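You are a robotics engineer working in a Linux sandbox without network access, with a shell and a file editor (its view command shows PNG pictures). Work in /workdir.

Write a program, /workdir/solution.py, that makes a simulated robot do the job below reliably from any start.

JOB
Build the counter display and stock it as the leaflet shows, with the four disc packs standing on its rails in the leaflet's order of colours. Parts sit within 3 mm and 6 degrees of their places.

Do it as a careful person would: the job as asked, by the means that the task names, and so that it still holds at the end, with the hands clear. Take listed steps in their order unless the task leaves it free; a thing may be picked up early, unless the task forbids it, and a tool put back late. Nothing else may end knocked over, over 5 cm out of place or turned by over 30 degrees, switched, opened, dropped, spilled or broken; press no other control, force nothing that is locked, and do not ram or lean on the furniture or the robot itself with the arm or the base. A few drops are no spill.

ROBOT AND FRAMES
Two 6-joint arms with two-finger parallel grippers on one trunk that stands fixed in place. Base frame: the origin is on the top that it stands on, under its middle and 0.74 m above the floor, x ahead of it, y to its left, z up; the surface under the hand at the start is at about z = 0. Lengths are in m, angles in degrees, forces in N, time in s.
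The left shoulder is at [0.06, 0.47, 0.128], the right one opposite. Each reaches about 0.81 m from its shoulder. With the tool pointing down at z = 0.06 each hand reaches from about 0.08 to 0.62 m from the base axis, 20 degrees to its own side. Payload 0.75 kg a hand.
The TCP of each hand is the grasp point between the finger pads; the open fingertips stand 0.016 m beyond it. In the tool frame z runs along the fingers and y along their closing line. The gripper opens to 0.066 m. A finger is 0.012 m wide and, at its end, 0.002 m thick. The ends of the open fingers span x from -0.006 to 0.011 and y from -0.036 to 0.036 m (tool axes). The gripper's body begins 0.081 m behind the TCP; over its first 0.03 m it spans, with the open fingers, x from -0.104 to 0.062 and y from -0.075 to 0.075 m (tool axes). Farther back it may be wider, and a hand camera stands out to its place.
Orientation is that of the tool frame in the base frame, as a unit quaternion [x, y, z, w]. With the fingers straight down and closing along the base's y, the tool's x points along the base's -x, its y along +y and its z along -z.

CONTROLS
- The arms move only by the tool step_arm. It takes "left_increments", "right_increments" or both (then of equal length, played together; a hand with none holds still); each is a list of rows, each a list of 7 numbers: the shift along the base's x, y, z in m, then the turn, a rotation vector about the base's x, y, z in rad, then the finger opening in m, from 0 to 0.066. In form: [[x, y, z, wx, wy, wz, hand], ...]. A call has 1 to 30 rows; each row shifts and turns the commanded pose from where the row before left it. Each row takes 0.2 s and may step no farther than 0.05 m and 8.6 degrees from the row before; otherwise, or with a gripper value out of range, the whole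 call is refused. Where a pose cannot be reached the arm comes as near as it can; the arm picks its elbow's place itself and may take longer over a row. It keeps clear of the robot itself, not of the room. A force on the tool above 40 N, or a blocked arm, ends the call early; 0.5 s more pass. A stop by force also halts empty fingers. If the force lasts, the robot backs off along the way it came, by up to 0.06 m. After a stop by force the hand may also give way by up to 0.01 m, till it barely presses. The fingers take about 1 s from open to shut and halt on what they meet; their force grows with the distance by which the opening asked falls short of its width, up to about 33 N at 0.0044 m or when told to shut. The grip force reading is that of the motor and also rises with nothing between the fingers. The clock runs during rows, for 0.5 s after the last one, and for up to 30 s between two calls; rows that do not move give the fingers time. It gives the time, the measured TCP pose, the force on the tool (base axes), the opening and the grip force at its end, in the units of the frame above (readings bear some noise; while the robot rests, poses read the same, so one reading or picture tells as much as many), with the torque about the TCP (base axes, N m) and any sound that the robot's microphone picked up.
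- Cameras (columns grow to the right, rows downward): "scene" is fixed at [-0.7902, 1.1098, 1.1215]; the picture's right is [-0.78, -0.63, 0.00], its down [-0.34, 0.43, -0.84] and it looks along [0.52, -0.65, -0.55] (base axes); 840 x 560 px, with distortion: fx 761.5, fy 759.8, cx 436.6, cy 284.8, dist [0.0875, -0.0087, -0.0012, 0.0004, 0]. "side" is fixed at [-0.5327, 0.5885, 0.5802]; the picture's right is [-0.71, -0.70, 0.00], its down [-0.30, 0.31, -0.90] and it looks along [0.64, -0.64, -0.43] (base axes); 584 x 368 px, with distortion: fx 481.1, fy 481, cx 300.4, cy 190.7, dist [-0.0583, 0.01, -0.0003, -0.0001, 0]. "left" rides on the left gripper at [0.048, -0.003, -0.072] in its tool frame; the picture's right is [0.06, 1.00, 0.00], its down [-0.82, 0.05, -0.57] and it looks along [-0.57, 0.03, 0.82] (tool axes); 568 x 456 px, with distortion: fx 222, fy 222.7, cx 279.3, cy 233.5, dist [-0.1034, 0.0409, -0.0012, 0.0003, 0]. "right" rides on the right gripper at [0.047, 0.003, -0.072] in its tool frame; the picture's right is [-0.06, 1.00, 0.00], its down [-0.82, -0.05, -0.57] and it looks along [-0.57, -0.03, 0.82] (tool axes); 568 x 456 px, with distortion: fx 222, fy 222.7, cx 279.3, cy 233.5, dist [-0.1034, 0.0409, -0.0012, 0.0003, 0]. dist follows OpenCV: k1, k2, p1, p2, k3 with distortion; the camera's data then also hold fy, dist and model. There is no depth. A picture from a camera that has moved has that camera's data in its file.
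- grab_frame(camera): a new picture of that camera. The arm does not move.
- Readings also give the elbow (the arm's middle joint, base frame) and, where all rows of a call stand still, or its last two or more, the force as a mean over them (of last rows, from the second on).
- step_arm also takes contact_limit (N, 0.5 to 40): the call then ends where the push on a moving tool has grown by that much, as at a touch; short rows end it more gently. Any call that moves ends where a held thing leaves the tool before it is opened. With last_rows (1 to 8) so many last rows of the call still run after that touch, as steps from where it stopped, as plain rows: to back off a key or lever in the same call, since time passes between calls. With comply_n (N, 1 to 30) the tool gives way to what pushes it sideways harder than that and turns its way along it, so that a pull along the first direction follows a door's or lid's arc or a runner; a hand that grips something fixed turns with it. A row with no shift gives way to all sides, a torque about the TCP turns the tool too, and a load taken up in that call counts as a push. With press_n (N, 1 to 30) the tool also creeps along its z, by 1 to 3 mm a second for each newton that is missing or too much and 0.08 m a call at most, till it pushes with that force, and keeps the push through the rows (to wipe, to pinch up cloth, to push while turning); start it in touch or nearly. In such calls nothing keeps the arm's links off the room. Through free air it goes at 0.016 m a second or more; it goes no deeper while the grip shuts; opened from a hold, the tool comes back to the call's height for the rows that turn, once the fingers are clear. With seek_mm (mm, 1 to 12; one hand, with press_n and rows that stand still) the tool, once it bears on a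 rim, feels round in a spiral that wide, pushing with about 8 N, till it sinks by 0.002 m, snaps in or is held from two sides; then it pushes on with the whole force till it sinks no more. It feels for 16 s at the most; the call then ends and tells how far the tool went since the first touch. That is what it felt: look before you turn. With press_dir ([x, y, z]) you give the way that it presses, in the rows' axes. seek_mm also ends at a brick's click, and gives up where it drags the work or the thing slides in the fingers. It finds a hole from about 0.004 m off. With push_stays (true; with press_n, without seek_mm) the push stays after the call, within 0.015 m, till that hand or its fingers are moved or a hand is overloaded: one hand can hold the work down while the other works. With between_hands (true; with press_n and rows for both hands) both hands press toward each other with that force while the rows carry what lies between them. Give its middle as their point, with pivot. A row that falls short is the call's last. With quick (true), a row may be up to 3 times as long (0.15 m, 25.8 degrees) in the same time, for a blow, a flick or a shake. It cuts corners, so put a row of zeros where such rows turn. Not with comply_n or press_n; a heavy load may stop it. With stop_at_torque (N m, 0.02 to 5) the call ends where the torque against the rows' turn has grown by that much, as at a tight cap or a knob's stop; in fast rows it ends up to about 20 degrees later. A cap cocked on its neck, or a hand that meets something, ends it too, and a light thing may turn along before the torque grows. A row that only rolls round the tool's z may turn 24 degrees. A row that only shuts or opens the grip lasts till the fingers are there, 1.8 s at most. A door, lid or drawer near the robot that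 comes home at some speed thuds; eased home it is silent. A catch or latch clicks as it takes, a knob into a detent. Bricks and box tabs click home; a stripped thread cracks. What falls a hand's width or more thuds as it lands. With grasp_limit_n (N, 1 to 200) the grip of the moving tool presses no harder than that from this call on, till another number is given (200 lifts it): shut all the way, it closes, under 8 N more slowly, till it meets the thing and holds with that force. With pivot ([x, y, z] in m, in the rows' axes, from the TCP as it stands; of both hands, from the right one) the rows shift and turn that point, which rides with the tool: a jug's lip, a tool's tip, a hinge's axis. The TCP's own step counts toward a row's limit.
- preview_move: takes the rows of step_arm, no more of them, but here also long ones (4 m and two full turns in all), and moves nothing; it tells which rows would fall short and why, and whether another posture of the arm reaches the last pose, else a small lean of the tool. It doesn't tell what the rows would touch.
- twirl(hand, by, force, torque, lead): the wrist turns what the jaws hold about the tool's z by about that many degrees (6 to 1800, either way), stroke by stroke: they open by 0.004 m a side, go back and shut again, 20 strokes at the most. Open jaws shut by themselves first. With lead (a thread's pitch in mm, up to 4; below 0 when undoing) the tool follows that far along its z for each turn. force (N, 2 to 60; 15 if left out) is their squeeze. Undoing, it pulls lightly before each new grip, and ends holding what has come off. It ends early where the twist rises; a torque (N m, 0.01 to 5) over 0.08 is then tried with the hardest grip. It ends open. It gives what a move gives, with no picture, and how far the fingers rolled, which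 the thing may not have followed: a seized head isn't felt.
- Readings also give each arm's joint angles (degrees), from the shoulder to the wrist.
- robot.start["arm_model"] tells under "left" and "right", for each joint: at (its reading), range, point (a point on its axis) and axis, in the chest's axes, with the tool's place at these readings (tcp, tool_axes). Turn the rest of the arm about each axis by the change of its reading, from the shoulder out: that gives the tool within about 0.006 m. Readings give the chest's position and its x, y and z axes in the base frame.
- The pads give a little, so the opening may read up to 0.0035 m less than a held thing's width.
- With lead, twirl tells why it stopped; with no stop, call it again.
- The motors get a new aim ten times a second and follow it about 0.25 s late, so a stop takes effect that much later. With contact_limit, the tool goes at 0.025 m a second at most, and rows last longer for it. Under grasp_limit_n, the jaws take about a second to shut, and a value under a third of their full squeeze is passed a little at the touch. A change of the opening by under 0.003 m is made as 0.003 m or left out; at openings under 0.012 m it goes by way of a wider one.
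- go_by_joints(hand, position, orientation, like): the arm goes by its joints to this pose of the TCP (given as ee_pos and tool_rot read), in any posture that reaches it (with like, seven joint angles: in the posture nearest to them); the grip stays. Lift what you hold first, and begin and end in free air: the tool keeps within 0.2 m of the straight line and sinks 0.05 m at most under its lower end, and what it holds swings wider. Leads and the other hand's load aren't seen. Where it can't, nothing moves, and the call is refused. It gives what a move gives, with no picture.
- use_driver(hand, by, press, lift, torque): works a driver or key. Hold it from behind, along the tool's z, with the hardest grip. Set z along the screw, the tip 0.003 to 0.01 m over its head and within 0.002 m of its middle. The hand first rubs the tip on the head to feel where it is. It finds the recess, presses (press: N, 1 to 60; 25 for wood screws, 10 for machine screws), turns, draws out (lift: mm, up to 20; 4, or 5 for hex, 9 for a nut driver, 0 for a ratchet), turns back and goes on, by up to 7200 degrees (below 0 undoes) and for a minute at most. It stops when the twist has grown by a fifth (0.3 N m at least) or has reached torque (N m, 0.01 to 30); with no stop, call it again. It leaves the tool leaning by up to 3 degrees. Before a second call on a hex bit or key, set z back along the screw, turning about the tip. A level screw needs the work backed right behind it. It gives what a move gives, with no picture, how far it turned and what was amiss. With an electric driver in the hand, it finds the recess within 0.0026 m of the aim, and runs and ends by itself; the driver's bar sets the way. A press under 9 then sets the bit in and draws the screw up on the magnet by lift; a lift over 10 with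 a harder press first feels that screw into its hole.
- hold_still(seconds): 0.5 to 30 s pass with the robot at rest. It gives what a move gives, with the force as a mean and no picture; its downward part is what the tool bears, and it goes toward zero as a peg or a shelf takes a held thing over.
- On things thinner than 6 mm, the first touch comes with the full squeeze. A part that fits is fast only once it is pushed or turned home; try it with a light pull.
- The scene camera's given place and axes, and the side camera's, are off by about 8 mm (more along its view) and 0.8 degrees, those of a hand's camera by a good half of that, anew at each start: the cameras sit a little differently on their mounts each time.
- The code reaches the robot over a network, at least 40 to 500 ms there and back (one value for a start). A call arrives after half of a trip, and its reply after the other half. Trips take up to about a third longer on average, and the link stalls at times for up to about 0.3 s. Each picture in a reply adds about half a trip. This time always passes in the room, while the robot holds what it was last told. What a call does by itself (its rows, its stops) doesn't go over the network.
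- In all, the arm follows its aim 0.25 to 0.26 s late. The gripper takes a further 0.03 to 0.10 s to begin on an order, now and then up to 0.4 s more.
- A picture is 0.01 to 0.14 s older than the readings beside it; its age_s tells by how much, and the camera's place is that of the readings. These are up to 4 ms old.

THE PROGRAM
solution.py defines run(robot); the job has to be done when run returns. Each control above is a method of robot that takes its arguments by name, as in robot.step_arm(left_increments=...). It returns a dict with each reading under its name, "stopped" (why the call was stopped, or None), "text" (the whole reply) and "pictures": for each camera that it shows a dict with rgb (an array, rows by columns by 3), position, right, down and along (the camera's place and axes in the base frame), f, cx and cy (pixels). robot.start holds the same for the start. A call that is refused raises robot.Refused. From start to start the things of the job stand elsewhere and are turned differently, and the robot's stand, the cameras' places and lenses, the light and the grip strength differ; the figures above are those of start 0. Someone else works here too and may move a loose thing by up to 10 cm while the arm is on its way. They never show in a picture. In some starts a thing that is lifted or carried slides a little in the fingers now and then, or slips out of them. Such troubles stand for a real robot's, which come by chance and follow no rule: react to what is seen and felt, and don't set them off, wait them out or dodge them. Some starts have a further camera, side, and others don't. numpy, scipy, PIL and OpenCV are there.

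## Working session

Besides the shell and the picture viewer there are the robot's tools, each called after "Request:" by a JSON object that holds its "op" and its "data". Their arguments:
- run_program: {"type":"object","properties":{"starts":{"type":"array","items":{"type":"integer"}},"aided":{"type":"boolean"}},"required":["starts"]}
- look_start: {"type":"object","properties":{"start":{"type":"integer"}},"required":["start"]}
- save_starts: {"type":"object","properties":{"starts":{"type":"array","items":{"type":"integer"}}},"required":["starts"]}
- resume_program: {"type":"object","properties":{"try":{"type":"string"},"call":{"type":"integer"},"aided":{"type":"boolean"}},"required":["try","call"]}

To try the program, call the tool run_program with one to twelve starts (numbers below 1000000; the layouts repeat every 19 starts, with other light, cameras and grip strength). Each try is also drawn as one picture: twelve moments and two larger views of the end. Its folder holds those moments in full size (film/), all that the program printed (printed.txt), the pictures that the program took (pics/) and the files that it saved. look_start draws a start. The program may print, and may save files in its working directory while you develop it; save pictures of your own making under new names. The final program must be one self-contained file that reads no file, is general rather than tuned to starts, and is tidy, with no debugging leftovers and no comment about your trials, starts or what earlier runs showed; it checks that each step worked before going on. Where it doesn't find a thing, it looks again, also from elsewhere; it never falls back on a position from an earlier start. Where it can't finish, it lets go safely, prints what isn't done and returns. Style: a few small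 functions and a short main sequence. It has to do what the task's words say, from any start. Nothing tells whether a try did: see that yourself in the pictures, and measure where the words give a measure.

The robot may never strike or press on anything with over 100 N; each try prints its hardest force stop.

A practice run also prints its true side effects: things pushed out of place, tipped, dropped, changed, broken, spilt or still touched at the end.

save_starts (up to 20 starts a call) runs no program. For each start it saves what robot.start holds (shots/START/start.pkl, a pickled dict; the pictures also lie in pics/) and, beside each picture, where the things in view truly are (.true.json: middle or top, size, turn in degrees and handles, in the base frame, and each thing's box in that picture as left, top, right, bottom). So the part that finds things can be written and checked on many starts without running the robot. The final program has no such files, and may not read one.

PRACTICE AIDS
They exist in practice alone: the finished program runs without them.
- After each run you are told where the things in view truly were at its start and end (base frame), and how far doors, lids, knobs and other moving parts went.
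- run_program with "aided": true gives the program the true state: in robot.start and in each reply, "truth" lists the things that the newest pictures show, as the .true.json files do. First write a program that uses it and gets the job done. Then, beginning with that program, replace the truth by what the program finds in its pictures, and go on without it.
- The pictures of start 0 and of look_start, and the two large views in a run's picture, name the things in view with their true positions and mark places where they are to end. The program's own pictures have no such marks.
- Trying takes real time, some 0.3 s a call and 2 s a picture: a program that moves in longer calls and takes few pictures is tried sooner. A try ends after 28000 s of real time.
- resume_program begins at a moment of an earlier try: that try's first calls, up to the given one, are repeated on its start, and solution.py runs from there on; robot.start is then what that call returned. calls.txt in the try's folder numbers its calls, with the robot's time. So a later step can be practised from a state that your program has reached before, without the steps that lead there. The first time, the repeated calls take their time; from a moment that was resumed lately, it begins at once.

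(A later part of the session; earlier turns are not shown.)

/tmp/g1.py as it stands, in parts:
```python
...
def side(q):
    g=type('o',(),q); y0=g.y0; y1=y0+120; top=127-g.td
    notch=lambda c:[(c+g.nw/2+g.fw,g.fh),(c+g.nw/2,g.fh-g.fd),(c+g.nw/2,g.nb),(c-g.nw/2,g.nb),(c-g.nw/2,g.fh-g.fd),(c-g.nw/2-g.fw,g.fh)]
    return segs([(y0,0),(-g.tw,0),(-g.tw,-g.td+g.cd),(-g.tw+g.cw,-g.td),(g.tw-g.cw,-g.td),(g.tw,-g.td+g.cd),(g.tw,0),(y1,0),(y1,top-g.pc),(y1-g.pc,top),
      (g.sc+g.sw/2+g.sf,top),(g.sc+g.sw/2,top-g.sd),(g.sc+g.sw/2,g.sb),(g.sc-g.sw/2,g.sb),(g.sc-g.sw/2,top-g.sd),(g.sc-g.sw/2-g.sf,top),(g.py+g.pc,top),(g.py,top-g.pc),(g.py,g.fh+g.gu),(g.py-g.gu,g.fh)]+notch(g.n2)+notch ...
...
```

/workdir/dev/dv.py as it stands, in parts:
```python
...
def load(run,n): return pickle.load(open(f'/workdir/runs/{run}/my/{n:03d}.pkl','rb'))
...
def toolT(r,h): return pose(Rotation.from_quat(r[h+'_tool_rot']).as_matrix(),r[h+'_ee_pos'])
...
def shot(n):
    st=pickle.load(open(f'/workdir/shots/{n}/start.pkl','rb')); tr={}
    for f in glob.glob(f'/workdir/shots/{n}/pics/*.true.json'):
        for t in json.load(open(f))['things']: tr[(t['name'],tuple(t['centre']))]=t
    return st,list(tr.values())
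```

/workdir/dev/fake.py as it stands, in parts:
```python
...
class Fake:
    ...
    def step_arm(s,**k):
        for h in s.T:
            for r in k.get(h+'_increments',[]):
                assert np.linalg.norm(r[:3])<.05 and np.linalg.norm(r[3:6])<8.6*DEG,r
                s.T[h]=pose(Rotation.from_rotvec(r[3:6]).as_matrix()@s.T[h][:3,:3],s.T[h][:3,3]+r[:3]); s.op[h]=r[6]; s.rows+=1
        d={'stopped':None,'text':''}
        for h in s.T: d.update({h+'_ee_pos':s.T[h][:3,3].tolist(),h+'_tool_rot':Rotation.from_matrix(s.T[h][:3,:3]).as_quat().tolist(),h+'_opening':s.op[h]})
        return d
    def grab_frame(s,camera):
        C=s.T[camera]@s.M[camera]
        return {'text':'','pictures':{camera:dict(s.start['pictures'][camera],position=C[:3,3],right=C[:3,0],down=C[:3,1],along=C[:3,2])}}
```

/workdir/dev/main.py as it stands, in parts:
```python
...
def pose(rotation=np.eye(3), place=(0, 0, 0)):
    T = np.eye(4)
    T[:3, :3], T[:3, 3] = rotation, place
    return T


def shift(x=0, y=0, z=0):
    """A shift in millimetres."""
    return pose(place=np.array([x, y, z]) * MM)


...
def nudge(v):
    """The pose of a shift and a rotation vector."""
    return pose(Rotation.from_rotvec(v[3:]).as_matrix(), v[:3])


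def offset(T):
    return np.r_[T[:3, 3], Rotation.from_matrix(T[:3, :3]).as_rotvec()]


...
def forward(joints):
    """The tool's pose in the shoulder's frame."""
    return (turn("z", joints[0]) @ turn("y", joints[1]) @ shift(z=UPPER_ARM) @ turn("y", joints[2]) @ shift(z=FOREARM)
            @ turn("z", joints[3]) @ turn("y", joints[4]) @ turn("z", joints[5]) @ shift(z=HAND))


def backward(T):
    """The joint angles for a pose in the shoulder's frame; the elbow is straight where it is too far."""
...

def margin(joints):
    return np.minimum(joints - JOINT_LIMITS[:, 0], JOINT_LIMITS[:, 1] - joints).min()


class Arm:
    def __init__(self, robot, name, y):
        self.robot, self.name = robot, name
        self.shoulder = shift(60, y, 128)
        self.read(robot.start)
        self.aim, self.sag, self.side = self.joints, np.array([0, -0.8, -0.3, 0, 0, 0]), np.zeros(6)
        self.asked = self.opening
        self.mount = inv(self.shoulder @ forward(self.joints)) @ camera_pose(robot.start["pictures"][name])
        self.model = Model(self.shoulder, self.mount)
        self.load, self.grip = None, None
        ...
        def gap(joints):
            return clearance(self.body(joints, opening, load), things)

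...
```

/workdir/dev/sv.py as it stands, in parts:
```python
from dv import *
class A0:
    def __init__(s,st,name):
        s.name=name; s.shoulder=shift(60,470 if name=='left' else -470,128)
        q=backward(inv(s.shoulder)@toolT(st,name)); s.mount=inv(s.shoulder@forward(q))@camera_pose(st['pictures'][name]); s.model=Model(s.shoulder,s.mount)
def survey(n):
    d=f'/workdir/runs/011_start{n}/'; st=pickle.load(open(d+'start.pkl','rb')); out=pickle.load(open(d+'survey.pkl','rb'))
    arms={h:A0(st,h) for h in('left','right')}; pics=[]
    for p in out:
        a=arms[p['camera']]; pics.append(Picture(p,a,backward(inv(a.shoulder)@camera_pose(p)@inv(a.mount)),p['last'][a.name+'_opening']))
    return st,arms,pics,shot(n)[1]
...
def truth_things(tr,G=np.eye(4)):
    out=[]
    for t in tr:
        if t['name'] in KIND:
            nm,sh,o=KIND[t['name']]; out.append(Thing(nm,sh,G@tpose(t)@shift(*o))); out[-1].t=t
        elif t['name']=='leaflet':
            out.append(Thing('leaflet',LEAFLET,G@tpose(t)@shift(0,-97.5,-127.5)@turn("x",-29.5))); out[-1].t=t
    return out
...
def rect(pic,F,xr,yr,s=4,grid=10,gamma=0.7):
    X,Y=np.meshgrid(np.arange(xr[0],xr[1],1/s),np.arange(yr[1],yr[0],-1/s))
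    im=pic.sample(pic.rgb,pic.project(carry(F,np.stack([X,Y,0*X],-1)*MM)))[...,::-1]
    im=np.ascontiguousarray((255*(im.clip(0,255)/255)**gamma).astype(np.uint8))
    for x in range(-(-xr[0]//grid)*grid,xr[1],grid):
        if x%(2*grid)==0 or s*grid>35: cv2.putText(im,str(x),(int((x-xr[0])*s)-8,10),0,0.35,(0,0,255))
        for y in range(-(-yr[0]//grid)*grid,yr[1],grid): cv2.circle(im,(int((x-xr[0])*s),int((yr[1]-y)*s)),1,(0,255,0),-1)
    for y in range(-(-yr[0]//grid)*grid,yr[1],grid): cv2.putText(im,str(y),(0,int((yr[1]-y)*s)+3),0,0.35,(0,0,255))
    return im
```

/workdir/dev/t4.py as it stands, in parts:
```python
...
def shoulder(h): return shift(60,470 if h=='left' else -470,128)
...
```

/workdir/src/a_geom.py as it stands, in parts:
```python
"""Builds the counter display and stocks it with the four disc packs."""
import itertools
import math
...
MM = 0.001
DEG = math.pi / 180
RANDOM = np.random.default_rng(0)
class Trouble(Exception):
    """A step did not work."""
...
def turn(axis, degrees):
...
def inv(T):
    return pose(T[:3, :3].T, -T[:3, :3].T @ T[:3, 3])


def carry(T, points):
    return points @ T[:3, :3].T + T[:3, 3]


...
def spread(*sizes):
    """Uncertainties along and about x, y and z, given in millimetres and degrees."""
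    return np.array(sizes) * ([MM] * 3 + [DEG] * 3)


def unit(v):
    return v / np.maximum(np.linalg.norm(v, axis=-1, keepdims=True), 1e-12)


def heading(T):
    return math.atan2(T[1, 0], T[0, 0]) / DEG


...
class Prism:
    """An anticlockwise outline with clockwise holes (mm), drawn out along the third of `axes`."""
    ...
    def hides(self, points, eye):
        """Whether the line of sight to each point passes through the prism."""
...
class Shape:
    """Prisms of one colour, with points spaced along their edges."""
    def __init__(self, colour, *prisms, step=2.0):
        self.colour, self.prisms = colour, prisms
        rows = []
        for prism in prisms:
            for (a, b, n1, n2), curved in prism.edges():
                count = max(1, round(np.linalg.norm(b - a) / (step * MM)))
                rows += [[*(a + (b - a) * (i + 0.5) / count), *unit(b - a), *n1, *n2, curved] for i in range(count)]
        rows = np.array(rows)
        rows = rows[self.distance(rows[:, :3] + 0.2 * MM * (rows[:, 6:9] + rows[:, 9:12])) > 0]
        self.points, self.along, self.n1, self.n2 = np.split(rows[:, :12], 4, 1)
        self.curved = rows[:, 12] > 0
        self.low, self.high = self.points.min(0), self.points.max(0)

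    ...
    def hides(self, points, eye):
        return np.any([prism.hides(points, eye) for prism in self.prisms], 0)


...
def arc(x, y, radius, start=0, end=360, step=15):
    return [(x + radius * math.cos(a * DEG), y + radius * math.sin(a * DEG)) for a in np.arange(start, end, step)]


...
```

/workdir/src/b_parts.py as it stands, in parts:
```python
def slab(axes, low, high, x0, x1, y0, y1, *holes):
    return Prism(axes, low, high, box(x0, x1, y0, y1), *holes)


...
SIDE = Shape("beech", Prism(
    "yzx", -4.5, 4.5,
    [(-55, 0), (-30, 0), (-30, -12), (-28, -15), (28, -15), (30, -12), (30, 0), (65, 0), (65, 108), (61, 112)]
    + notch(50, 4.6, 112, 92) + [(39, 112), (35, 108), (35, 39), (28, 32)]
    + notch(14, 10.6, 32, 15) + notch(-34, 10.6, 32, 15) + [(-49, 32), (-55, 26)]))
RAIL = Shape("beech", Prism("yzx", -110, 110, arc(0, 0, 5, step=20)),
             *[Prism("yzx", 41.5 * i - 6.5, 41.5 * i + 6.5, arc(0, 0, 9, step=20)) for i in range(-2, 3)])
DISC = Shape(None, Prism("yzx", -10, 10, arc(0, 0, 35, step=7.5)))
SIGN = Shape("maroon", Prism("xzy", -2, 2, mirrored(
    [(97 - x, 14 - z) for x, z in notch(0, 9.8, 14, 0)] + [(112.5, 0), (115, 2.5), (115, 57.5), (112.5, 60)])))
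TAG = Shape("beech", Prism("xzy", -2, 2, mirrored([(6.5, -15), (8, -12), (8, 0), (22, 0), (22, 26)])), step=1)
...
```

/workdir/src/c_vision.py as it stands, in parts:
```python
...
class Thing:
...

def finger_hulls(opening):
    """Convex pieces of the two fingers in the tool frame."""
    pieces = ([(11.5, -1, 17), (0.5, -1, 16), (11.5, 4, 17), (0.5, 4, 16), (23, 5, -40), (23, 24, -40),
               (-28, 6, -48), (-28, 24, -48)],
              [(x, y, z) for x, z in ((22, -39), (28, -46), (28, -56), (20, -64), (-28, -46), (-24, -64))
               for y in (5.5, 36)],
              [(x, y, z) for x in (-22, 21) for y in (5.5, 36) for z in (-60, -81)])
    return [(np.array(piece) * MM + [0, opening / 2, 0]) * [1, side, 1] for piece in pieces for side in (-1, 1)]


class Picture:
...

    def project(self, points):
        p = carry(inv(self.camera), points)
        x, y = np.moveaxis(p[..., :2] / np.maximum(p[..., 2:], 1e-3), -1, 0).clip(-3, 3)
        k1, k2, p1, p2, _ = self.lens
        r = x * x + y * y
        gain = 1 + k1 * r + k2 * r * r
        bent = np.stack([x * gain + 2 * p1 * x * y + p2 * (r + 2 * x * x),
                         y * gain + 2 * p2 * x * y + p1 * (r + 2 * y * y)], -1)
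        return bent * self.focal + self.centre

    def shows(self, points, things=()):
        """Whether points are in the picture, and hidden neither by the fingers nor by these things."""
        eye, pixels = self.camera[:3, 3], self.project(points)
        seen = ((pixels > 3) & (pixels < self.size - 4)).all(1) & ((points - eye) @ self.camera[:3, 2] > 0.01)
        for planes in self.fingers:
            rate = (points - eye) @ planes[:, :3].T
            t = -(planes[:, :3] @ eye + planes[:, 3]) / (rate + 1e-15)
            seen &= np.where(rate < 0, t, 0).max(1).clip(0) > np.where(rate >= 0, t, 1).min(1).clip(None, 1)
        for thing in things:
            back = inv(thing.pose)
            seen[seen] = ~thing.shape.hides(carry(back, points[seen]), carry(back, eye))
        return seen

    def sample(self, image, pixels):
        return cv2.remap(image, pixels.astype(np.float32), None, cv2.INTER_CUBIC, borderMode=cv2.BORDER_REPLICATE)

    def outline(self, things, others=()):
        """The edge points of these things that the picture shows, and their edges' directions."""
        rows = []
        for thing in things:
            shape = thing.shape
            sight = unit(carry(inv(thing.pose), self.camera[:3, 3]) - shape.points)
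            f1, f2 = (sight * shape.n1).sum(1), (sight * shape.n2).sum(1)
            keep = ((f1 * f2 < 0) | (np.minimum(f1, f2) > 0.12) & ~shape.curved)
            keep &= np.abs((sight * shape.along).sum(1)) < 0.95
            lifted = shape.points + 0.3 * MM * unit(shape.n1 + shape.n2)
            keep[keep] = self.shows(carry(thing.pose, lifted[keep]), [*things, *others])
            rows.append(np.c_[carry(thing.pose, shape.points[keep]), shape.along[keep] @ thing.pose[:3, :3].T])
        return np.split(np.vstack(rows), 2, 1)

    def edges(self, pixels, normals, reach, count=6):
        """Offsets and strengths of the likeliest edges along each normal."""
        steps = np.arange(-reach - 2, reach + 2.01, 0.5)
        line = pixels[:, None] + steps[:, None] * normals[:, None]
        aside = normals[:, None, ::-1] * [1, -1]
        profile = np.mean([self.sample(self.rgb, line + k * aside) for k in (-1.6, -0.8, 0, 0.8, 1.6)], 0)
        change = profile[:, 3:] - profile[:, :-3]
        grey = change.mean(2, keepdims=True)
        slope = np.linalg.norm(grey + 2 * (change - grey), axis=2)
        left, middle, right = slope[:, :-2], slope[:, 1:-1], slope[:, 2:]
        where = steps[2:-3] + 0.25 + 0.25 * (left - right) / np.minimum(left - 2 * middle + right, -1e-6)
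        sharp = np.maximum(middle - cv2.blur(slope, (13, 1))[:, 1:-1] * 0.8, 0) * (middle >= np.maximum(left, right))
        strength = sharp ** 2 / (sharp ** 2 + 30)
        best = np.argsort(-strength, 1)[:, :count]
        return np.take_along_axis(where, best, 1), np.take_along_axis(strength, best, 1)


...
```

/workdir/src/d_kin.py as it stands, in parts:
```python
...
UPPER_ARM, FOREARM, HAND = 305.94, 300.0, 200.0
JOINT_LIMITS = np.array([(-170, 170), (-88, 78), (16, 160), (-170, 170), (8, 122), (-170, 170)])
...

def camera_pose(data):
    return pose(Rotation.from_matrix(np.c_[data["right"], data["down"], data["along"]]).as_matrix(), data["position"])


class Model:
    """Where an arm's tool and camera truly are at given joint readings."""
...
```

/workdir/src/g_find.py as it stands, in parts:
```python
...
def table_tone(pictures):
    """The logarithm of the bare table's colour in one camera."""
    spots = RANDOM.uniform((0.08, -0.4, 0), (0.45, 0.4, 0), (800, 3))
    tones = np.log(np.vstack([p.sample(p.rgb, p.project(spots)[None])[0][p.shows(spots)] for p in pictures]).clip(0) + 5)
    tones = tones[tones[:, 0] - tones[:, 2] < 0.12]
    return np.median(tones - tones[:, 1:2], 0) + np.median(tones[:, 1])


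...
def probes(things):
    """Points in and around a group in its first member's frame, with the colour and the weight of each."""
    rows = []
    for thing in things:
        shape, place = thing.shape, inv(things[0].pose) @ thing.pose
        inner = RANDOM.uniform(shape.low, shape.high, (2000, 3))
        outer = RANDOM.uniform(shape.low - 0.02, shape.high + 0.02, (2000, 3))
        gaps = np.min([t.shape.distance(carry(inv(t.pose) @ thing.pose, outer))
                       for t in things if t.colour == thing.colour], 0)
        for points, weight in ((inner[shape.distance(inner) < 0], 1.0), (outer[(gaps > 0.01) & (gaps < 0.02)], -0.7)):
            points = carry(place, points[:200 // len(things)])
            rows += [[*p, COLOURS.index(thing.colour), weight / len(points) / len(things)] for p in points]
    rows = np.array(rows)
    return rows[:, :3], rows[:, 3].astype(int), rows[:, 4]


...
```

```bash
cd /workdir/dev && cat > t11.py <<'EOF'
from sv import *
sh={'left':shift(60,470,128),'right':shift(60,-470,128)}; D=[]
for n in N:
    d=f'/workdir/runs/011_start{n}/'; st=pickle.load(open(d+'start.pkl','rb')); aim={h:toolT(st,h) for h in('left','right')}; side={h:np.zeros(6) for h in aim}; X={h:[] for h in aim}
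    for l in open(d+'log.jsonl'):
        r=json.loads(l)
        if r['call']!='step_arm': continue
        if 'out of reach' in r['text']: break
        for h in aim:
            rows=r['args'].get(h+'_increments')
            if not rows: continue
            for row in rows:
                q0=backward(inv(sh[h])@aim[h]); aim[h]=pose(Rotation.from_rotvec(row[3:6]).as_matrix()@aim[h][:3,:3],aim[h][:3,3]+row[:3]); q1=backward(inv(sh[h])@aim[h])
                side[h]=np.clip(side[h]+(q1-q0)/PLAY,-1,1)
            if np.abs(np.array(rows[-1][:6])).max()<1e-9 and len(rows)>2:
                X[h].append((inv(sh[h])@aim[h],backward(inv(sh[h])@toolT(r,h)),side[h].copy()))
    for h in aim: D.append((n,h,X[h],toolT(st,h)))
S=lambda a:np.sin(a*DEG)
def feat(q):
    T=forward(q); rad=T[0,2]*np.cos(q[0]*DEG)+T[1,2]*S(q[0]); return np.array([S(q[1]),S(q[1]+q[2]),rad,1])
def err(x,u): return backward(pose(place=u[:3]*MM)@x[0]@nudge(np.r_[0,0,0,u[3:]*DEG]))-x[1]
C=np.zeros((6,5)); C[:,0]=PLAY; U=[np.zeros(6) for _ in D]
for it in range(4):
    for i,(n,h,X,T0) in enumerate(D):
        F=[C@np.r_[0,feat(x[1])]+C[:,0]*x[2] for x in X]
        U[i]=least_squares(lambda u:np.concatenate([err(x,u)-f for x,f in zip(X,F)]),U[i]).x
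    E=np.array([err(x,u) for (n,h,X,_),u in zip(D,U) for x in X]); Sd=np.array([x[2] for d in D for x in d[2]]); Q=np.array([feat(x[1]) for d in D for x in d[2]])
    for j in range(6):
        A=np.c_[Sd[:,j],Q*([1,1,1,0] if j in(1,2,4) else 0)]; C[j]=np.linalg.lstsq(A,E[:,j],rcond=None)[0]
        if it==3: print(j,C[j].round(2),(E[:,j]-A@C[j]).std().round(2))
for (n,h,X,T0),u in list(zip(D,U))[:10]: print(n,h,u.round(1),(offset(inv(T0)@DOWN)[3:]/DEG).round(1))
EOF
python t11.py; grep -n "go_by_joints" -r ../runs/*/calls.txt | head -3
```

```text
0 [0.24 0.   0.   0.   0.  ] 0.17
1 [ 0.46 -0.79 -0.42 -0.31  0.  ] 0.23
2 [ 0.4  -0.22 -0.36 -0.07  0.  ] 0.26
3 [0.17 0.   0.   0.   0.  ] 0.24
4 [ 0.05  0.13 -0.23 -0.38  0.  ] 0.21
5 [0.34 0.   0.   0.   0.  ] 0.25
19 left [ 0.5 -0.   8.   1.  -0.8 -0.1] [ 1.  -0.8 -0.5]
19 right [ 1.2  1.   6.2 -0.7 -0.9  0.1] [-0.6 -0.9  0.3]
20 left [ 0.1 -0.5  7.8  1.  -0.8 -0.2] [ 1.  -0.8 -0.3]
20 right [ 1.1  0.   6.9 -0.9 -0.9  0. ] [-0.8 -0.9  0.3]
22 left [-0.2 -1.2  7.5  0.9 -1.  -0.1] [ 0.7 -0.9 -0.3]
22 right [ 0.5 -0.7  9.7 -1.2 -0.9  0.2] [-0.8 -0.8  0.6]
23 left [-0.7  0.2  3.9  0.6 -0.9  0. ] [ 0.7 -0.9 -0.1]
23 right [-0.2 -0.4 10.3 -1.3 -0.6 -0.1] [-1.1 -0.6  0.6]
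24 left [ 0.8 -0.2  7.9  1.  -0.8 -0.1] [ 1.  -0.8 -0.3]
24 right [ 1.8  1.   5.8 -0.7 -0.9 -0. ] [-0.6 -0.9  0.3]
../runs/010_start4/calls.txt:2:2 5.1 s go_by_joints
```

```bash
cd /workdir
python - <<'EOF'
s=open('src/c_vision.py').read()
a=s.index('def finger_hulls'); b=s.index('    def project(')
s=s[:a]+'''@functools.lru_cache
def finger_hulls(millimetres):
    """The planes that bound convex pieces of the two fingers at an opening, in the tool frame."""
    pieces = ([(11.5, -1, 17), (0.5, -1, 16), (11.5, 4, 17), (0.5, 4, 16), (23, 5, -40), (23, 24, -40),
               (-28, 6, -48), (-28, 24, -48)],
              [(x, y, z) for x, z in ((22, -39), (28, -46), (28, -56), (20, -64), (-28, -46), (-24, -64))
               for y in (5.5, 36)],
              [(x, y, z) for x in (-22, 21) for y in (5.5, 36) for z in (-60, -81)])
    return [ConvexHull((np.array(piece) + [0, millimetres / 2, 0]) * [MM, side * MM, MM]).equations
            for piece in pieces for side in (-1, 1)]


class View:
    """What a hand's camera can see at given joint readings."""

    def __init__(self, arm, joints, opening):
        self.arm, self.joints, self.fingers = arm, joints, finger_hulls(round(opening / MM))
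        data = arm.robot.start["pictures"][arm.name]
        self.focal, self.centre = np.array([data["f"], data["fy"]]), np.array([data["cx"], data["cy"]])
        self.lens, self.size = data["dist"], np.array(data["rgb"].shape[1::-1])
        self.place()

    def place(self):
        self.tool = self.arm.model.tool(self.joints)
        self.camera = self.tool @ self.arm.model.mount

'''+s[b:]
s=s.replace('''        for planes in self.fingers:
            rate = (points - eye) @ planes[:, :3].T
            t = -(planes[:, :3] @ eye + planes[:, 3]) / (rate + 1e-15)
''','''        for planes in self.fingers:
            rate = (points - eye) @ self.tool[:3, :3] @ planes[:, :3].T
            t = -(planes[:, :3] @ self.arm.model.mount[:3, 3] + planes[:, 3]) / (rate + 1e-15)
''')
a=s.index('    def sample('); b=s.index('    def outline('); c=s.index('    def edges(')
s=s[:a]+s[b:c].rstrip()+'''


class Picture(View):
    def __init__(self, arm, joints, opening, rgb):
        super().__init__(arm, joints, opening)
        self.rgb = rgb.astype(np.float32)

    def sample(self, pixels):
        return cv2.remap(self.rgb, pixels.astype(np.float32), None, cv2.INTER_CUBIC, borderMode=cv2.BORDER_REPLICATE)

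'''+s[c:]
s=s.replace('self.sample(self.rgb, ','self.sample(')
s=s.replace('''        for thing in things:
            back = inv(thing.pose)
            seen[seen] = ~thing.shape.hides(carry(back, points[seen]), carry(back, eye))
''','''        for thing in things:
            back = inv(thing.pose)
            start, ends = carry(back, eye), carry(back, points[seen])
            if len(ends) and (np.minimum(start, ends.min(0)) < thing.shape.high).all() \\
                    and (np.maximum(start, ends.max(0)) > thing.shape.low).all():
                seen[seen] = ~thing.shape.hides(ends, start)
''')
open('src/c_vision.py','w').write(s)
s=open('src/g_find.py').read().replace('p.sample(p.rgb, ','p.sample('); open('src/g_find.py','w').write(s)
s=open('src/a_geom.py').read().replace('import itertools','import functools\nimport itertools')
s=s.replace("self.low, self.high = self.points.min(0), self.points.max(0)","""corners = np.array([edge[0] for prism in prisms for edge, _ in prism.edges()])
        self.low, self.high = corners.min(0), corners.max(0)""")
open('src/a_geom.py','w').write(s)
s=open('src/b_parts.py').read()
s=s[:s.index('POLE =')]+'''TENT = Shape("white", Prism("yzx", -210, 210, [(3, 0), (195, 0), (147, 259)]), step=50)
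MAST = Shape(None, Prism("xyz", 0, 110, arc(0, 0, 53, step=30)),
             Prism("xzy", -30, 30, [(-30, 110), (30, 110), (-20, 480), (80, 560), (80, 750), (-110, 750)]), step=50)
STAND = Shape(None, Prism("xyz", 0, 18, arc(0, 0, 110, 22.5, 380, 45)), Prism("xyz", 18, 165, arc(0, 0, 72, step=30)),
              slab("xyz", 0, 50, -190, 0, -60, 60), step=50)
WALL = Shape(None, slab("xyz", 0, 800, 720, 800, -900, 900), step=500)
LIMB = Shape(None, slab("xyz", -20, 320, -30, 30, -30, 30), step=100)
UPPER_LIMB = Shape(None, slab("xyz", 0, 330, -75, 25, -45, 45), step=100)
PALM = Shape(None, slab("xyz", -102, -74, -34, 16, -76, 76), slab("xyz", -96, -69, 28, 62, -12, 12),
             slab("xyz", -138, -88, -110, -45, -26, 26), slab("xyz", -215, -102, -40, 28, -30, 30), step=14)
FINGER = Shape(None, *[Prism("yzx", x0, x1, outline) for x0, x1, outline in (
    (-2, 11, [(0, 17), (0.5, 5), (6.5, 5), (2, 17)]), (-9, 14, [(0.5, 5), (2, -12), (14, -12), (6.5, 5)]),
    (-20, 20, [(2, -12), (5, -34), (25, -34), (14, -12)]),
    (-30, 26, [(5, -34), (7, -74), (28, -74), (28, -44), (25, -34)]))], step=8)
'''
open('src/b_parts.py','w').write(s)
s=open('src/d_kin.py').read()
s=s.replace('''def camera_pose''','''def margin(joints):
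    return np.minimum(joints - JOINT_LIMITS[:, 0], JOINT_LIMITS[:, 1] - joints).min()


def sag(joints):
    """By how much the aims of the joints must lead them to bear the arm's weight."""
    upper, fore = math.sin(joints[1] * DEG), math.sin((joints[1] + joints[2]) * DEG)
    outward, sideways = (turn("z", -joints[0]) @ forward(joints))[:2, 2]
    return np.array([0, -0.7 * upper - 0.5 * fore - 0.25 * outward, -0.45 * fore - 0.15 * outward, 0,
                     -0.15 - 0.4 * outward, 0])


def camera_pose''').replace("outward, sideways = (turn(\"z\", -joints[0]) @ forward(joints))[:2, 2]","outward = (turn(\"z\", -joints[0]) @ forward(joints))[0, 2]")
open('src/d_kin.py','w').write(s)
EOF
cat > src/e_arm.py <<'EOF'


PLAY = np.array([0.35, 0.75, 0.45, 0.2, 0.2, 0.5])
STIFFNESS = np.array([43, 265, 227, 10.4, 45, 10.4]) * DEG
DOWN = turn("y", 180)
WIDE = 0.066


def grid(x, y, z, step):
    """Points on the surface of a box (mm)."""
    axes = [np.linspace(a, b, math.ceil((b - a) / step) + 1) for a, b in (x, y, z)]
    points = np.array(list(itertools.product(*axes)))
    return points[((points == points.min(0)) | (points == points.max(0))).any(1)] * MM


FINGER_POINTS = np.vstack([grid((x0, x1), (y0, y1), (z, z), 7 if z > -20 else 12) for z, x0, x1, y0, y1 in (
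    (17, 0, 10, 0, 2), (10, -3, 11, 0.5, 5), (2, -6, 12, 1, 8), (-8, -10, 14, 2, 12), (-20, -16, 17, 3, 18),
    (-34, -22, 21, 5, 25), (-48, -30, 26, 6, 28), (-62, -30, 22, 7, 28))])
PALM_POINTS = np.vstack([grid((-34, 16), (-76, 76), (-102, -74), 13), grid((28, 62), (-12, 12), (-96, -69), 12),
                         grid((-110, -45), (-26, 26), (-138, -88), 17), grid((-40, 28), (-30, 30), (-215, -120), 24)])
LIMB_POINTS = grid((-30, 30), (-30, 30), (0, 320), 60)


def hand_points(opening):
    finger = FINGER_POINTS + [0, opening / 2, 0]
    return np.vstack([finger, finger * [1, -1, 1], PALM_POINTS])


def hand_things(tool, opening):
    finger = tool @ shift(y=opening / 2 / MM)
    return [Thing("hand", PALM, tool), Thing("hand", FINGER, finger),
            Thing("hand", FINGER, finger @ shift(y=-opening / MM) @ np.diag([1, -1, 1, 1]))]


def distance(points, things, most=0.03):
    """The least distance from the points to these things, up to `most`."""
    for thing in things:
        local = carry(inv(thing.pose), points)
        near = local[np.maximum(thing.shape.low - local, local - thing.shape.high).max(1) < max(most, 0.002)]
        if len(near):
            most = min(most, thing.shape.distance(near).min())
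    return most


class Arm:
    def __init__(self, robot, name, y):
        self.robot, self.name, self.shoulder = robot, name, shift(60, y, 128)
        self.home = np.array([-math.copysign(15, y), -22, 105, 0, 97, 0])
        self.read(robot.start)
        self.aim, self.trim, self.side, self.asked = self.joints, np.zeros(6), np.zeros(6), WIDE
        self.mount = inv(self.shoulder @ forward(self.joints)) @ camera_pose(robot.start["pictures"][name])
        self.model = Model(self.shoulder, self.mount)
        self.load = self.grip = self.tone = None

    def read(self, reply):
        reading = pose(Rotation.from_quat(reply[self.name + "_tool_rot"]).as_matrix(), reply[self.name + "_ee_pos"])
        self.joints = backward(inv(self.shoulder) @ reading)
        self.opening = reply[self.name + "_opening"]

    @property
    def tool(self):
        return self.model.tool(self.joints)

    def look(self):
        data = self.robot.grab_frame(camera=self.name)["pictures"][self.name]
        self.joints = backward(inv(self.shoulder) @ camera_pose(data) @ inv(self.mount))
        return Picture(self, self.joints, self.opening, data["rgb"])

    def limbs(self, joints):
        upper = self.model.stand @ turn("z", joints[0]) @ turn("y", joints[1])
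        return [Thing("arm", UPPER_LIMB, upper), Thing("arm", LIMB, upper @ shift(z=UPPER_ARM) @ turn("y", joints[2]))]

    def body(self, joints, opening):
        return self.limbs(joints) + hand_things(self.model.tool(joints), opening)

    def clearance(self, joints, opening, things, load=np.zeros((0, 3))):
        """How far the hand, the forearm and a load's points stay from the table, the arm itself and these things."""
        upper, fore = self.limbs(joints)
        hand = carry(self.model.tool(joints), np.vstack([hand_points(opening), load]))
        points = np.vstack([hand, carry(fore.pose, LIMB_POINTS)])
        return distance(points, things, min(points[:, 2].min(), distance(hand, [upper], 0.07) - 0.04))

    def drive(self, aims, speed=1.0, rest=2):
        """Runs the joints' aims through these values, in rows that are short enough."""
        rows, last = [], forward(self.aim)
        for aim in aims:
            count = np.abs((aim - self.aim) / [3.5, 3, 4, 7, 7, 7]).max()
            count = max(count, np.linalg.norm(offset(inv(last) @ forward(aim))[3:]) / (6 * DEG)) / speed
            for joints in np.linspace(self.aim, aim, int(count) + 2)[1:]:
                T = forward(joints)
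                rows.append([*(T[:3, 3] - last[:3, 3]), *offset(T @ inv(last))[3:], self.asked])
                last = T
            self.aim = aim
        rows += [[0] * 6 + [self.asked]] * rest
        for i in range(0, len(rows), 30):
            reply = self.robot.step_arm(**{self.name + "_increments": np.array(rows[i:i + 30]).tolist()})
            self.read(reply)
            if reply["stopped"] or "out of reach" in reply["text"]:
                self.aim, self.side = self.joints, np.zeros(6)
                raise Trouble(f"the {self.name} arm was stopped: {reply['stopped'] or 'out of reach'}")

    def follow(self, path, speed=1.0, rest=2):
        """Leads the joints along a path, allowing for their sag and for the play that friction leaves."""
        aims, last = [], self.joints
        for joints in path:
            self.side = np.clip(self.side + (joints - last) / 0.15, -1, 1)
            aims.append(joints + sag(joints) + self.trim + PLAY * self.side)
            last = joints
        self.drive(aims, speed, rest)

    def line(self, start, goal):
        """Joint angles along the straight line between two poses of the tool."""
        step = np.r_[goal[:3, 3] - start[:3, 3], offset(goal @ inv(start))[3:]]
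        count = int(max(np.linalg.norm(step[:3]) / 0.006, np.linalg.norm(step[3:]) / (3 * DEG))) + 1
        return [self.model.joints(pose(place=start[:3, 3]) @ nudge(step * s) @ pose(start[:3, :3]))
                for s in np.arange(1, count + 1) / count]

    def route(self, start, goal, gap):
        """The lowest of a few arched paths in joint space along which the gap to other things stays wide."""
        def raised(joints, height, tuck):
            T = self.model.tool(joints)
            T[:2, 3] -= tuck * unit(T[:2, 3] - self.shoulder[:2, 3])
            T[2, 3] = max(T[2, 3], height)
            return np.clip(self.model.joints(T), *(JOINT_LIMITS + [3, -3]).T)

        best, best_path, ends = -np.inf, None, (gap(start), gap(goal))
        for tuck, height in itertools.product((0, 0.06, 0.14), (0, 0.12, 0.16, 0.2, 0.25, 0.3)):
            path = [start, raised(start, height, 0), raised(start, height, tuck), raised(goal, height, tuck),
                    raised(goal, height, 0), goal]
            path = [b for a, b in zip(path, path[1:]) if np.abs(b - a).max() > 0.01] or [goal]
            steps = np.vstack([np.linspace(a, b, int(np.abs((b - a) / [2, 2, 3, 6, 6, 8]).max()) + 2)[1:]
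                               for a, b in zip([start] + path, path)])
            places = np.array([self.model.tool(joints)[:3, 3] for joints in (start, *steps)])
            wanted = np.minimum(*[end + 0.15 * np.linalg.norm(places[1:] - places[i], axis=1)
                                  for i, end in zip((0, -1), ends)]).clip(None, 0.025)
            spare = 0
            for joints, want in zip(steps, wanted):
                spare = min(spare, gap(joints) - want)
                if spare < best:
                    break
            if spare > best:
                best, best_path = spare, path
            if best > -0.002:
                break
        if best < -0.015:
            raise Trouble(f"no clear way for the {self.name} arm")
        return best_path
EOF
cat > src/h_plan.py <<'EOF'


# ---------------------------------------------------------------- choosing grips

class Grip:
    """The tool's pose in a part's frame, the width that it holds, and whether it can set the part in."""

    def __init__(self, tool, width, cost, final):
        self.tool, self.width, self.cost, self.final = tool, width * MM, cost, final
        self.loose = min(WIDE, self.width + 0.014)


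def grips(shape, width, closing, spots, tilts, liked=0, final=True):
    """Grips across a part, the pads on one of the spots and the hand leaning about their closing line."""
    found = []
    for (rank, spot), tilt, flip in itertools.product(enumerate(spots), tilts, (0, 180)):
        tool = shift(*spot) @ turn("z", 90 * (closing == "x")) @ turn("y", tilt) @ DOWN @ turn("z", flip) @ shift(-5, 0, -10)
        if shape.distance(carry(tool, PALM_POINTS)).min() > 0.01:
            found.append(Grip(tool, width, 0.1 * (rank > 0) + abs(tilt - liked) / 300, final))
    return found


def spins(step):
    return [turn("z", flip) @ turn("x", roll) for flip in (0, 180) for roll in range(0, 360, step)]


GRIPS = {
    SIDE: grips(SIDE, 9, "x", [(0, -10, 16)], range(-70, 31, 10), -20)
    + grips(SIDE, 9, "x", [(0, 50, 78), (0, 50, 50), (0, -10, 20)], range(-90, 91, 15), final=False),
    RAIL: grips(RAIL, 18, "y", [(0, 0, -1)], range(-45, 46, 15))
    + grips(RAIL, 18, "y", [(-41.5, 0, -1), (41.5, 0, -1)], range(-60, 61, 15), final=False),
    DISC: grips(DISC, 20, "x", [(0, 0, 19)], [0]),
    SIGN: grips(SIGN, 4, "y", [(0, 0, 42), (-30, 0, 42), (30, 0, 42)], range(-60, 61, 15))
    + grips(SIGN, 4, "y", [(-65, 0, 42), (65, 0, 42)], range(-60, 61, 15), final=False),
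    TAG: grips(TAG, 44, "x", [(0, 0, 14)], range(-80, 1, 10), -30)
    + grips(TAG, 4, "y", [(0, 0, 17), (-12, 0, 16), (12, 0, 16)], range(-75, 76, 15), final=False)}
LIKENESSES = {SIDE: [np.eye(4)], RAIL: spins(15), DISC: spins(10), SIGN: spins(360), TAG: [np.eye(4)]}
HOVER = {SIDE: 28, RAIL: 30, DISC: 28, SIGN: 32, TAG: 28}
BACK = shift(z=-60)


def ease(arm, stations, things):
    """How comfortably the arm takes these poses and openings: about 1 at best, below 0 where it cannot."""
    joints = [arm.model.joints(tool) for tool, _ in stations]
    score = min(1.0, min(margin(q) for q in joints) / 20)
    if np.ptp(joints, axis=0).max() > 60 or max(tool[2, 2] for tool, _ in stations) > 0.3:
        return -1.0
    for q, (_, opening) in zip(joints, stations):
        if score > 0:
            score = min(score, (arm.clearance(q, opening, things) - 0.002) / 0.008)
    return score * (1 - 0.25 * (1 + stations[0][0][2, 2]))


def reaches(arm, part, place, grip, things):
    """For each like pose of a part at a place, how comfortably the arm grips it there and lifts it."""
    for likeness in LIKENESSES[part.shape]:
        tool = place @ likeness @ grip.tool
        lifted = shift(z=HOVER[part.shape]) @ tool
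        yield ease(arm, [(tool, grip.loose), (tool @ shift(z=-25), grip.loose), (tool @ BACK, grip.loose),
                         (lifted, grip.width)], things), place @ likeness


class Hold:
    """An arm's grip on a part that lies at a place."""

    def __init__(self, arm, grip, score, place):
        self.arm, self.grip, self.score, self.place = arm, grip, score - grip.cost * (score > 0) * score, place


def holds(arms, part, place, things, final):
    found = [Hold(arm, grip, *max(reaches(arm, part, place, grip, things), key=lambda pair: pair[0]))
             for arm in arms for grip in GRIPS[part.shape] if grip.final or not final]
    return sorted((hold for hold in found if hold.score > 0), key=lambda hold: -hold.score)


def hands_apart(giving, taking, likeness):
    """The least distance between two hands that hold the same part, come to it and leave it."""
    first, second = giving.tool, likeness @ taking.tool
    return min(distance(carry(b, hand_points(taking.loose)), hand_things(a, giving.loose))
               for a, b in ((first, second), (first @ BACK, second), (first, second @ BACK)))


def meeting(part, giver, taker, things):
    """A likeness and a pose in the air at which one hold can pass the part to the other, and their score."""
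    likenesses = LIKENESSES[part.shape]
    likeness = likenesses[RANDOM.integers(len(likenesses))]
    first, second = giver.grip.tool, likeness @ taker.grip.tool
    if not -0.85 < first[:3, 2] @ second[:3, 2] < 0.6:
        return -1, None, None
    apart = min(1.0, (hands_apart(giver.grip, taker.grip, likeness) - 0.004) / 0.01)
    best = -1, None, None
    for _ in range(25 * (apart > 0)):
        middle = unit(first[:3, 2] + second[:3, 2])
        upright = Rotation.align_vectors([[0, 0, -1], [0, giver.arm.shoulder[1, 3], 0]],
                                         [middle, second[:3, 2] - first[:3, 2]], [np.inf, 1])[0].as_matrix()
        place = shift(*RANDOM.uniform((200, -130, 130), (380, 130, 260))) @ nudge(spread(0, 0, 0, 20, 20, 35)
                                                                                * RANDOM.normal(size=6)) @ pose(upright)
        score = min(apart, distance(carry(place, part.shape.points[::6]), things) / 0.03)
        for hold, tool, other, far in ((giver, first, taker, second), (taker, second, giver, first)):
            if score > max(best[0], 0):
                score = min(score, ease(hold.arm, [(place @ tool, WIDE), (place @ tool @ BACK, WIDE)],
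                                        things + other.arm.limbs(other.arm.model.joints(place @ far))))
        best = max(best, (score - 0.5 * place[2, 3], likeness, place), key=lambda entry: entry[0])
    return best


def plan(arms, part, goal, things):
    """The hold that picks a part up, the one that sets it in, and where they meet if they are of two arms."""
    picks, sets = holds(arms, part, part.pose, things, False), holds(arms, part, goal, things, True)
    best = max(((min(a.score, b.score) + 0.1 * max(a.score, b.score), a, b, None) for a in picks for b in sets
                if a.arm is b.arm and a.grip is b.grip), key=lambda entry: entry[0], default=(-1, None, None, None))
    pairs = [(a, b) for a in picks for b in sets if a.arm is not b.arm]
    pairs = sorted(pairs * max(1, 300 // max(len(pairs), 1)), key=lambda pair: -min(pair[0].score, pair[1].score))
    for a, b in pairs[:600]:
        if 0.45 * min(a.score, b.score) > best[0] + 0.03:
            score, *where = meeting(part, a, b, things)
            best = max(best, (0.45 * min(a.score, b.score, score), a, b, where), key=lambda entry: entry[0])
    print(f"{part.name:5} {best[0]:.2f}", *[f"{h.arm.name} {h.score:.2f} tilt {math.acos(-(h.place @ h.grip.tool)[2, 2]) / DEG:.0f}" for h in best[1:3] if h],
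          "HANDOVER" if best[3] else "", len(picks), len(sets))
    if best[0] <= 0:
        raise Trouble(f"no way to grip the {part.name} and set it in")
    return best[1:]
EOF
dev/build.sh; cd dev; sed -i 's/pics.append(Picture(p,a,\(backward.*\),p\[.last.\]\[a.name+._opening.\]))/pics.append(Picture(a,\1,p["last"][a.name+"_opening"],p["rgb"]))/; s/pic.sample(pic.rgb,/pic.sample(/' sv.py
python - <<'EOF'
s=open('/workdir/dev/sv.py').read()
a=s.index('class A0'); b=s.index('def survey')
s=s[:a]+'''class R0:
    def __init__(s,st): s.start=st
def A0(st,name): return Arm(R0(st),name,470 if name=='left' else -470)
'''+s[b:]
open('/workdir/dev/sv.py','w').write(s)
EOF
cat > t12.py <<'EOF'
from sv import *
for n in map(int,sys.argv[1:]):
    st,tr=shot(n); arms=[A0(st,h) for h in('left','right')]; T=truth_things(tr); t0=time.time()
    L=[t for t in T if t.name=='leaflet'][0]; B=[t for t in T if t.name=='base'][0].pose
    T+=[Thing('tent',TENT,L.pose@turn('x',29.5)@shift(z=-5)),Thing('mast',MAST,np.eye(4)),Thing('wall',WALL,np.eye(4)),Thing('stand',STAND,shift(60,470)),Thing('stand',STAND,shift(60,-470))]
    print('start',n,B[:2,3].round(2),round(heading(B)))
    G={'side':[shift(-97),shift(97)],'rail':[shift(0,14,20),shift(0,-34,20)],'disc':[shift(41.5*(i-1.5),-10,52) for i in range(4)],'sign':[shift(0,50,78)],'tag':[shift(0,-61.7,0)]}
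    for k,gs in G.items():
        for part,g in zip([t for t in T if t.name==k],gs):
            try: plan(arms,part,B@g,[t for t in T if t is not part])
            except Trouble as e: print('   !!!',e)
            part.pose=B@g
    print('time',round(time.time()-t0))
EOF
export OMP_NUM_THREADS=1 OPENBLAS_NUM_THREADS=1; python t12.py 0 1 2 > /tmp/a & python t12.py 3 4 6 > /tmp/b; wait; cat /tmp/a /tmp/b
```

```text
start 0 [0.24 0.05] -8
side  0.40 left 0.81 tilt 10 left 0.32 tilt 10  38 9
side  0.83 left 0.81 tilt 10 left 0.75 tilt 10  38 12
rail  0.64 right 0.57 tilt 15 right 0.70 tilt 15  42 18
rail  0.67 right 0.57 tilt 15 right 1.00 tilt 0  46 20
disc  1.10 right 1.00 tilt 0 right 1.00 tilt 10  2 4
disc  0.27 right 1.00 tilt 0 right 0.17 tilt 0  2 4
disc  0.27 right 1.00 tilt 0 right 0.17 tilt 0  2 4
disc  0.26 right 1.00 tilt 0 right 0.16 tilt 10  2 4
sign  1.10 left 1.00 tilt 0 left 1.00 tilt 0  56 32
tag   0.48 left 0.43 tilt 10 left 0.49 tilt 10  44 11
time 13
start 1 [0.26 0.02] -150
side  0.83 left 0.81 tilt 10 left 0.75 tilt 10  37 4
side  0.83 left 0.81 tilt 10 left 0.75 tilt 10  31 16
rail  0.56 right 0.57 tilt 15 right 0.50 tilt 15  40 20
rail  0.66 right 0.57 tilt 15 right 0.90 tilt 0  40 22
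disc  0.59 right 1.00 tilt 0 right 0.49 tilt 20  4 4
disc  0.24 right 0.79 tilt 10 right 0.16 tilt 10  2 4
disc  0.27 right 1.00 tilt 0 right 0.17 tilt 0  2 4
disc  0.27 right 1.00 tilt 0 right 0.17 tilt 0  2 4
sign  0.35 left 0.77 tilt 30 left 0.27 tilt 30  46 42
tag   0.43 left 0.38 tilt 20 left 0.44 tilt 20  47 6
time 12
start 2 [0.31 0.02] -90
side  0.83 left 0.81 tilt 10 left 0.75 tilt 10  12 8
side  0.52 left 0.76 tilt 20 left 0.44 tilt 20  26 11
rail  0.64 right 0.57 tilt 15 right 0.70 tilt 15  42 16
rail  0.67 right 0.57 tilt 15 right 1.00 tilt 0  42 24
disc  1.10 left 1.00 tilt 0 left 1.00 tilt 0  4 4
disc  0.26 left 0.98 tilt 20 left 0.17 tilt 0  4 4
disc  0.27 right 1.00 tilt 0 right 0.17 tilt 0  2 4
disc  0.27 right 1.00 tilt 0 right 0.17 tilt 0  4 4
sign  1.04 left 0.94 tilt 15 left 0.94 tilt 15  70 52
tag   0.48 left 0.43 tilt 10 left 0.49 tilt 10  49 12
time 13
start 3 [0.28 0.02] -87
side  0.83 left 0.81 tilt 10 left 0.75 tilt 10  13 15
side  0.57 left 0.76 tilt 20 left 0.49 tilt 20  24 19
rail  0.64 right 0.57 tilt 15 right 0.70 tilt 15  34 18
rail  0.67 right 0.57 tilt 15 right 1.00 tilt 0  36 24
disc  1.04 right 1.00 tilt 0 right 0.94 tilt 40  2 4
disc  0.26 right 1.00 tilt 0 right 0.16 tilt 10  4 4
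disc  0.27 right 1.00 tilt 0 right 0.17 tilt 0  2 4
disc  0.27 right 1.00 tilt 0 right 0.17 tilt 0  4 4
sign  1.04 left 0.94 tilt 15 left 0.94 tilt 15  48 56
tag   0.48 left 0.43 tilt 10 left 0.49 tilt 10  49 10
time 13
start 4 [0.35 0.02] -101
side  0.83 left 0.81 tilt 10 left 0.75 tilt 10  37 8
side  0.78 left 0.76 tilt 20 left 0.70 tilt 20  37 19
rail  0.64 right 0.57 tilt 15 right 0.70 tilt 15  46 18
rail  0.64 right 0.57 tilt 15 right 0.70 tilt 15  48 24
disc  0.37 right 1.00 tilt 0 left 1.00 tilt 0 HANDOVER 2 2
disc  0.27 left 1.00 tilt 0 left 0.17 tilt 0  4 4
disc  0.27 right 1.00 tilt 0 right 0.17 tilt 0  2 4
disc  0.27 right 1.00 tilt 0 right 0.17 tilt 0  4 4
sign  0.96 left 0.87 tilt 30 left 0.87 tilt 30  56 44
tag   0.48 left 0.43 tilt 10 left 0.49 tilt 10  45 21
time 26
start 6 [ 0.41 -0.02] 98
side  -0.45 left 1.00 tilt 0 right 0.75 tilt 10 HANDOVER 36 1
   !!! no way to grip the side and set it in
side  0.83 left 0.81 tilt 10 left 0.75 tilt 10  35 2
rail  0.51 right 0.42 tilt 21 right 0.94 tilt 15  38 18
rail  0.64 right 0.57 tilt 15 right 0.70 tilt 15  38 20
disc  1.10 right 1.00 tilt 0 right 1.00 tilt 10  2 2
disc  0.26 right 1.00 tilt 0 right 0.16 tilt 10  4 4
disc  0.26 right 1.00 tilt 0 right 0.16 tilt 30  2 4
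disc  0.07 right 1.00 tilt 0 left 0.17 tilt 0 HANDOVER 2 2
sign  0.96 left 0.87 tilt 30 left 0.87 tilt 30  68 52
tag   -1.00  33 0
   !!! no way to grip the tag and set it in
time 10
```

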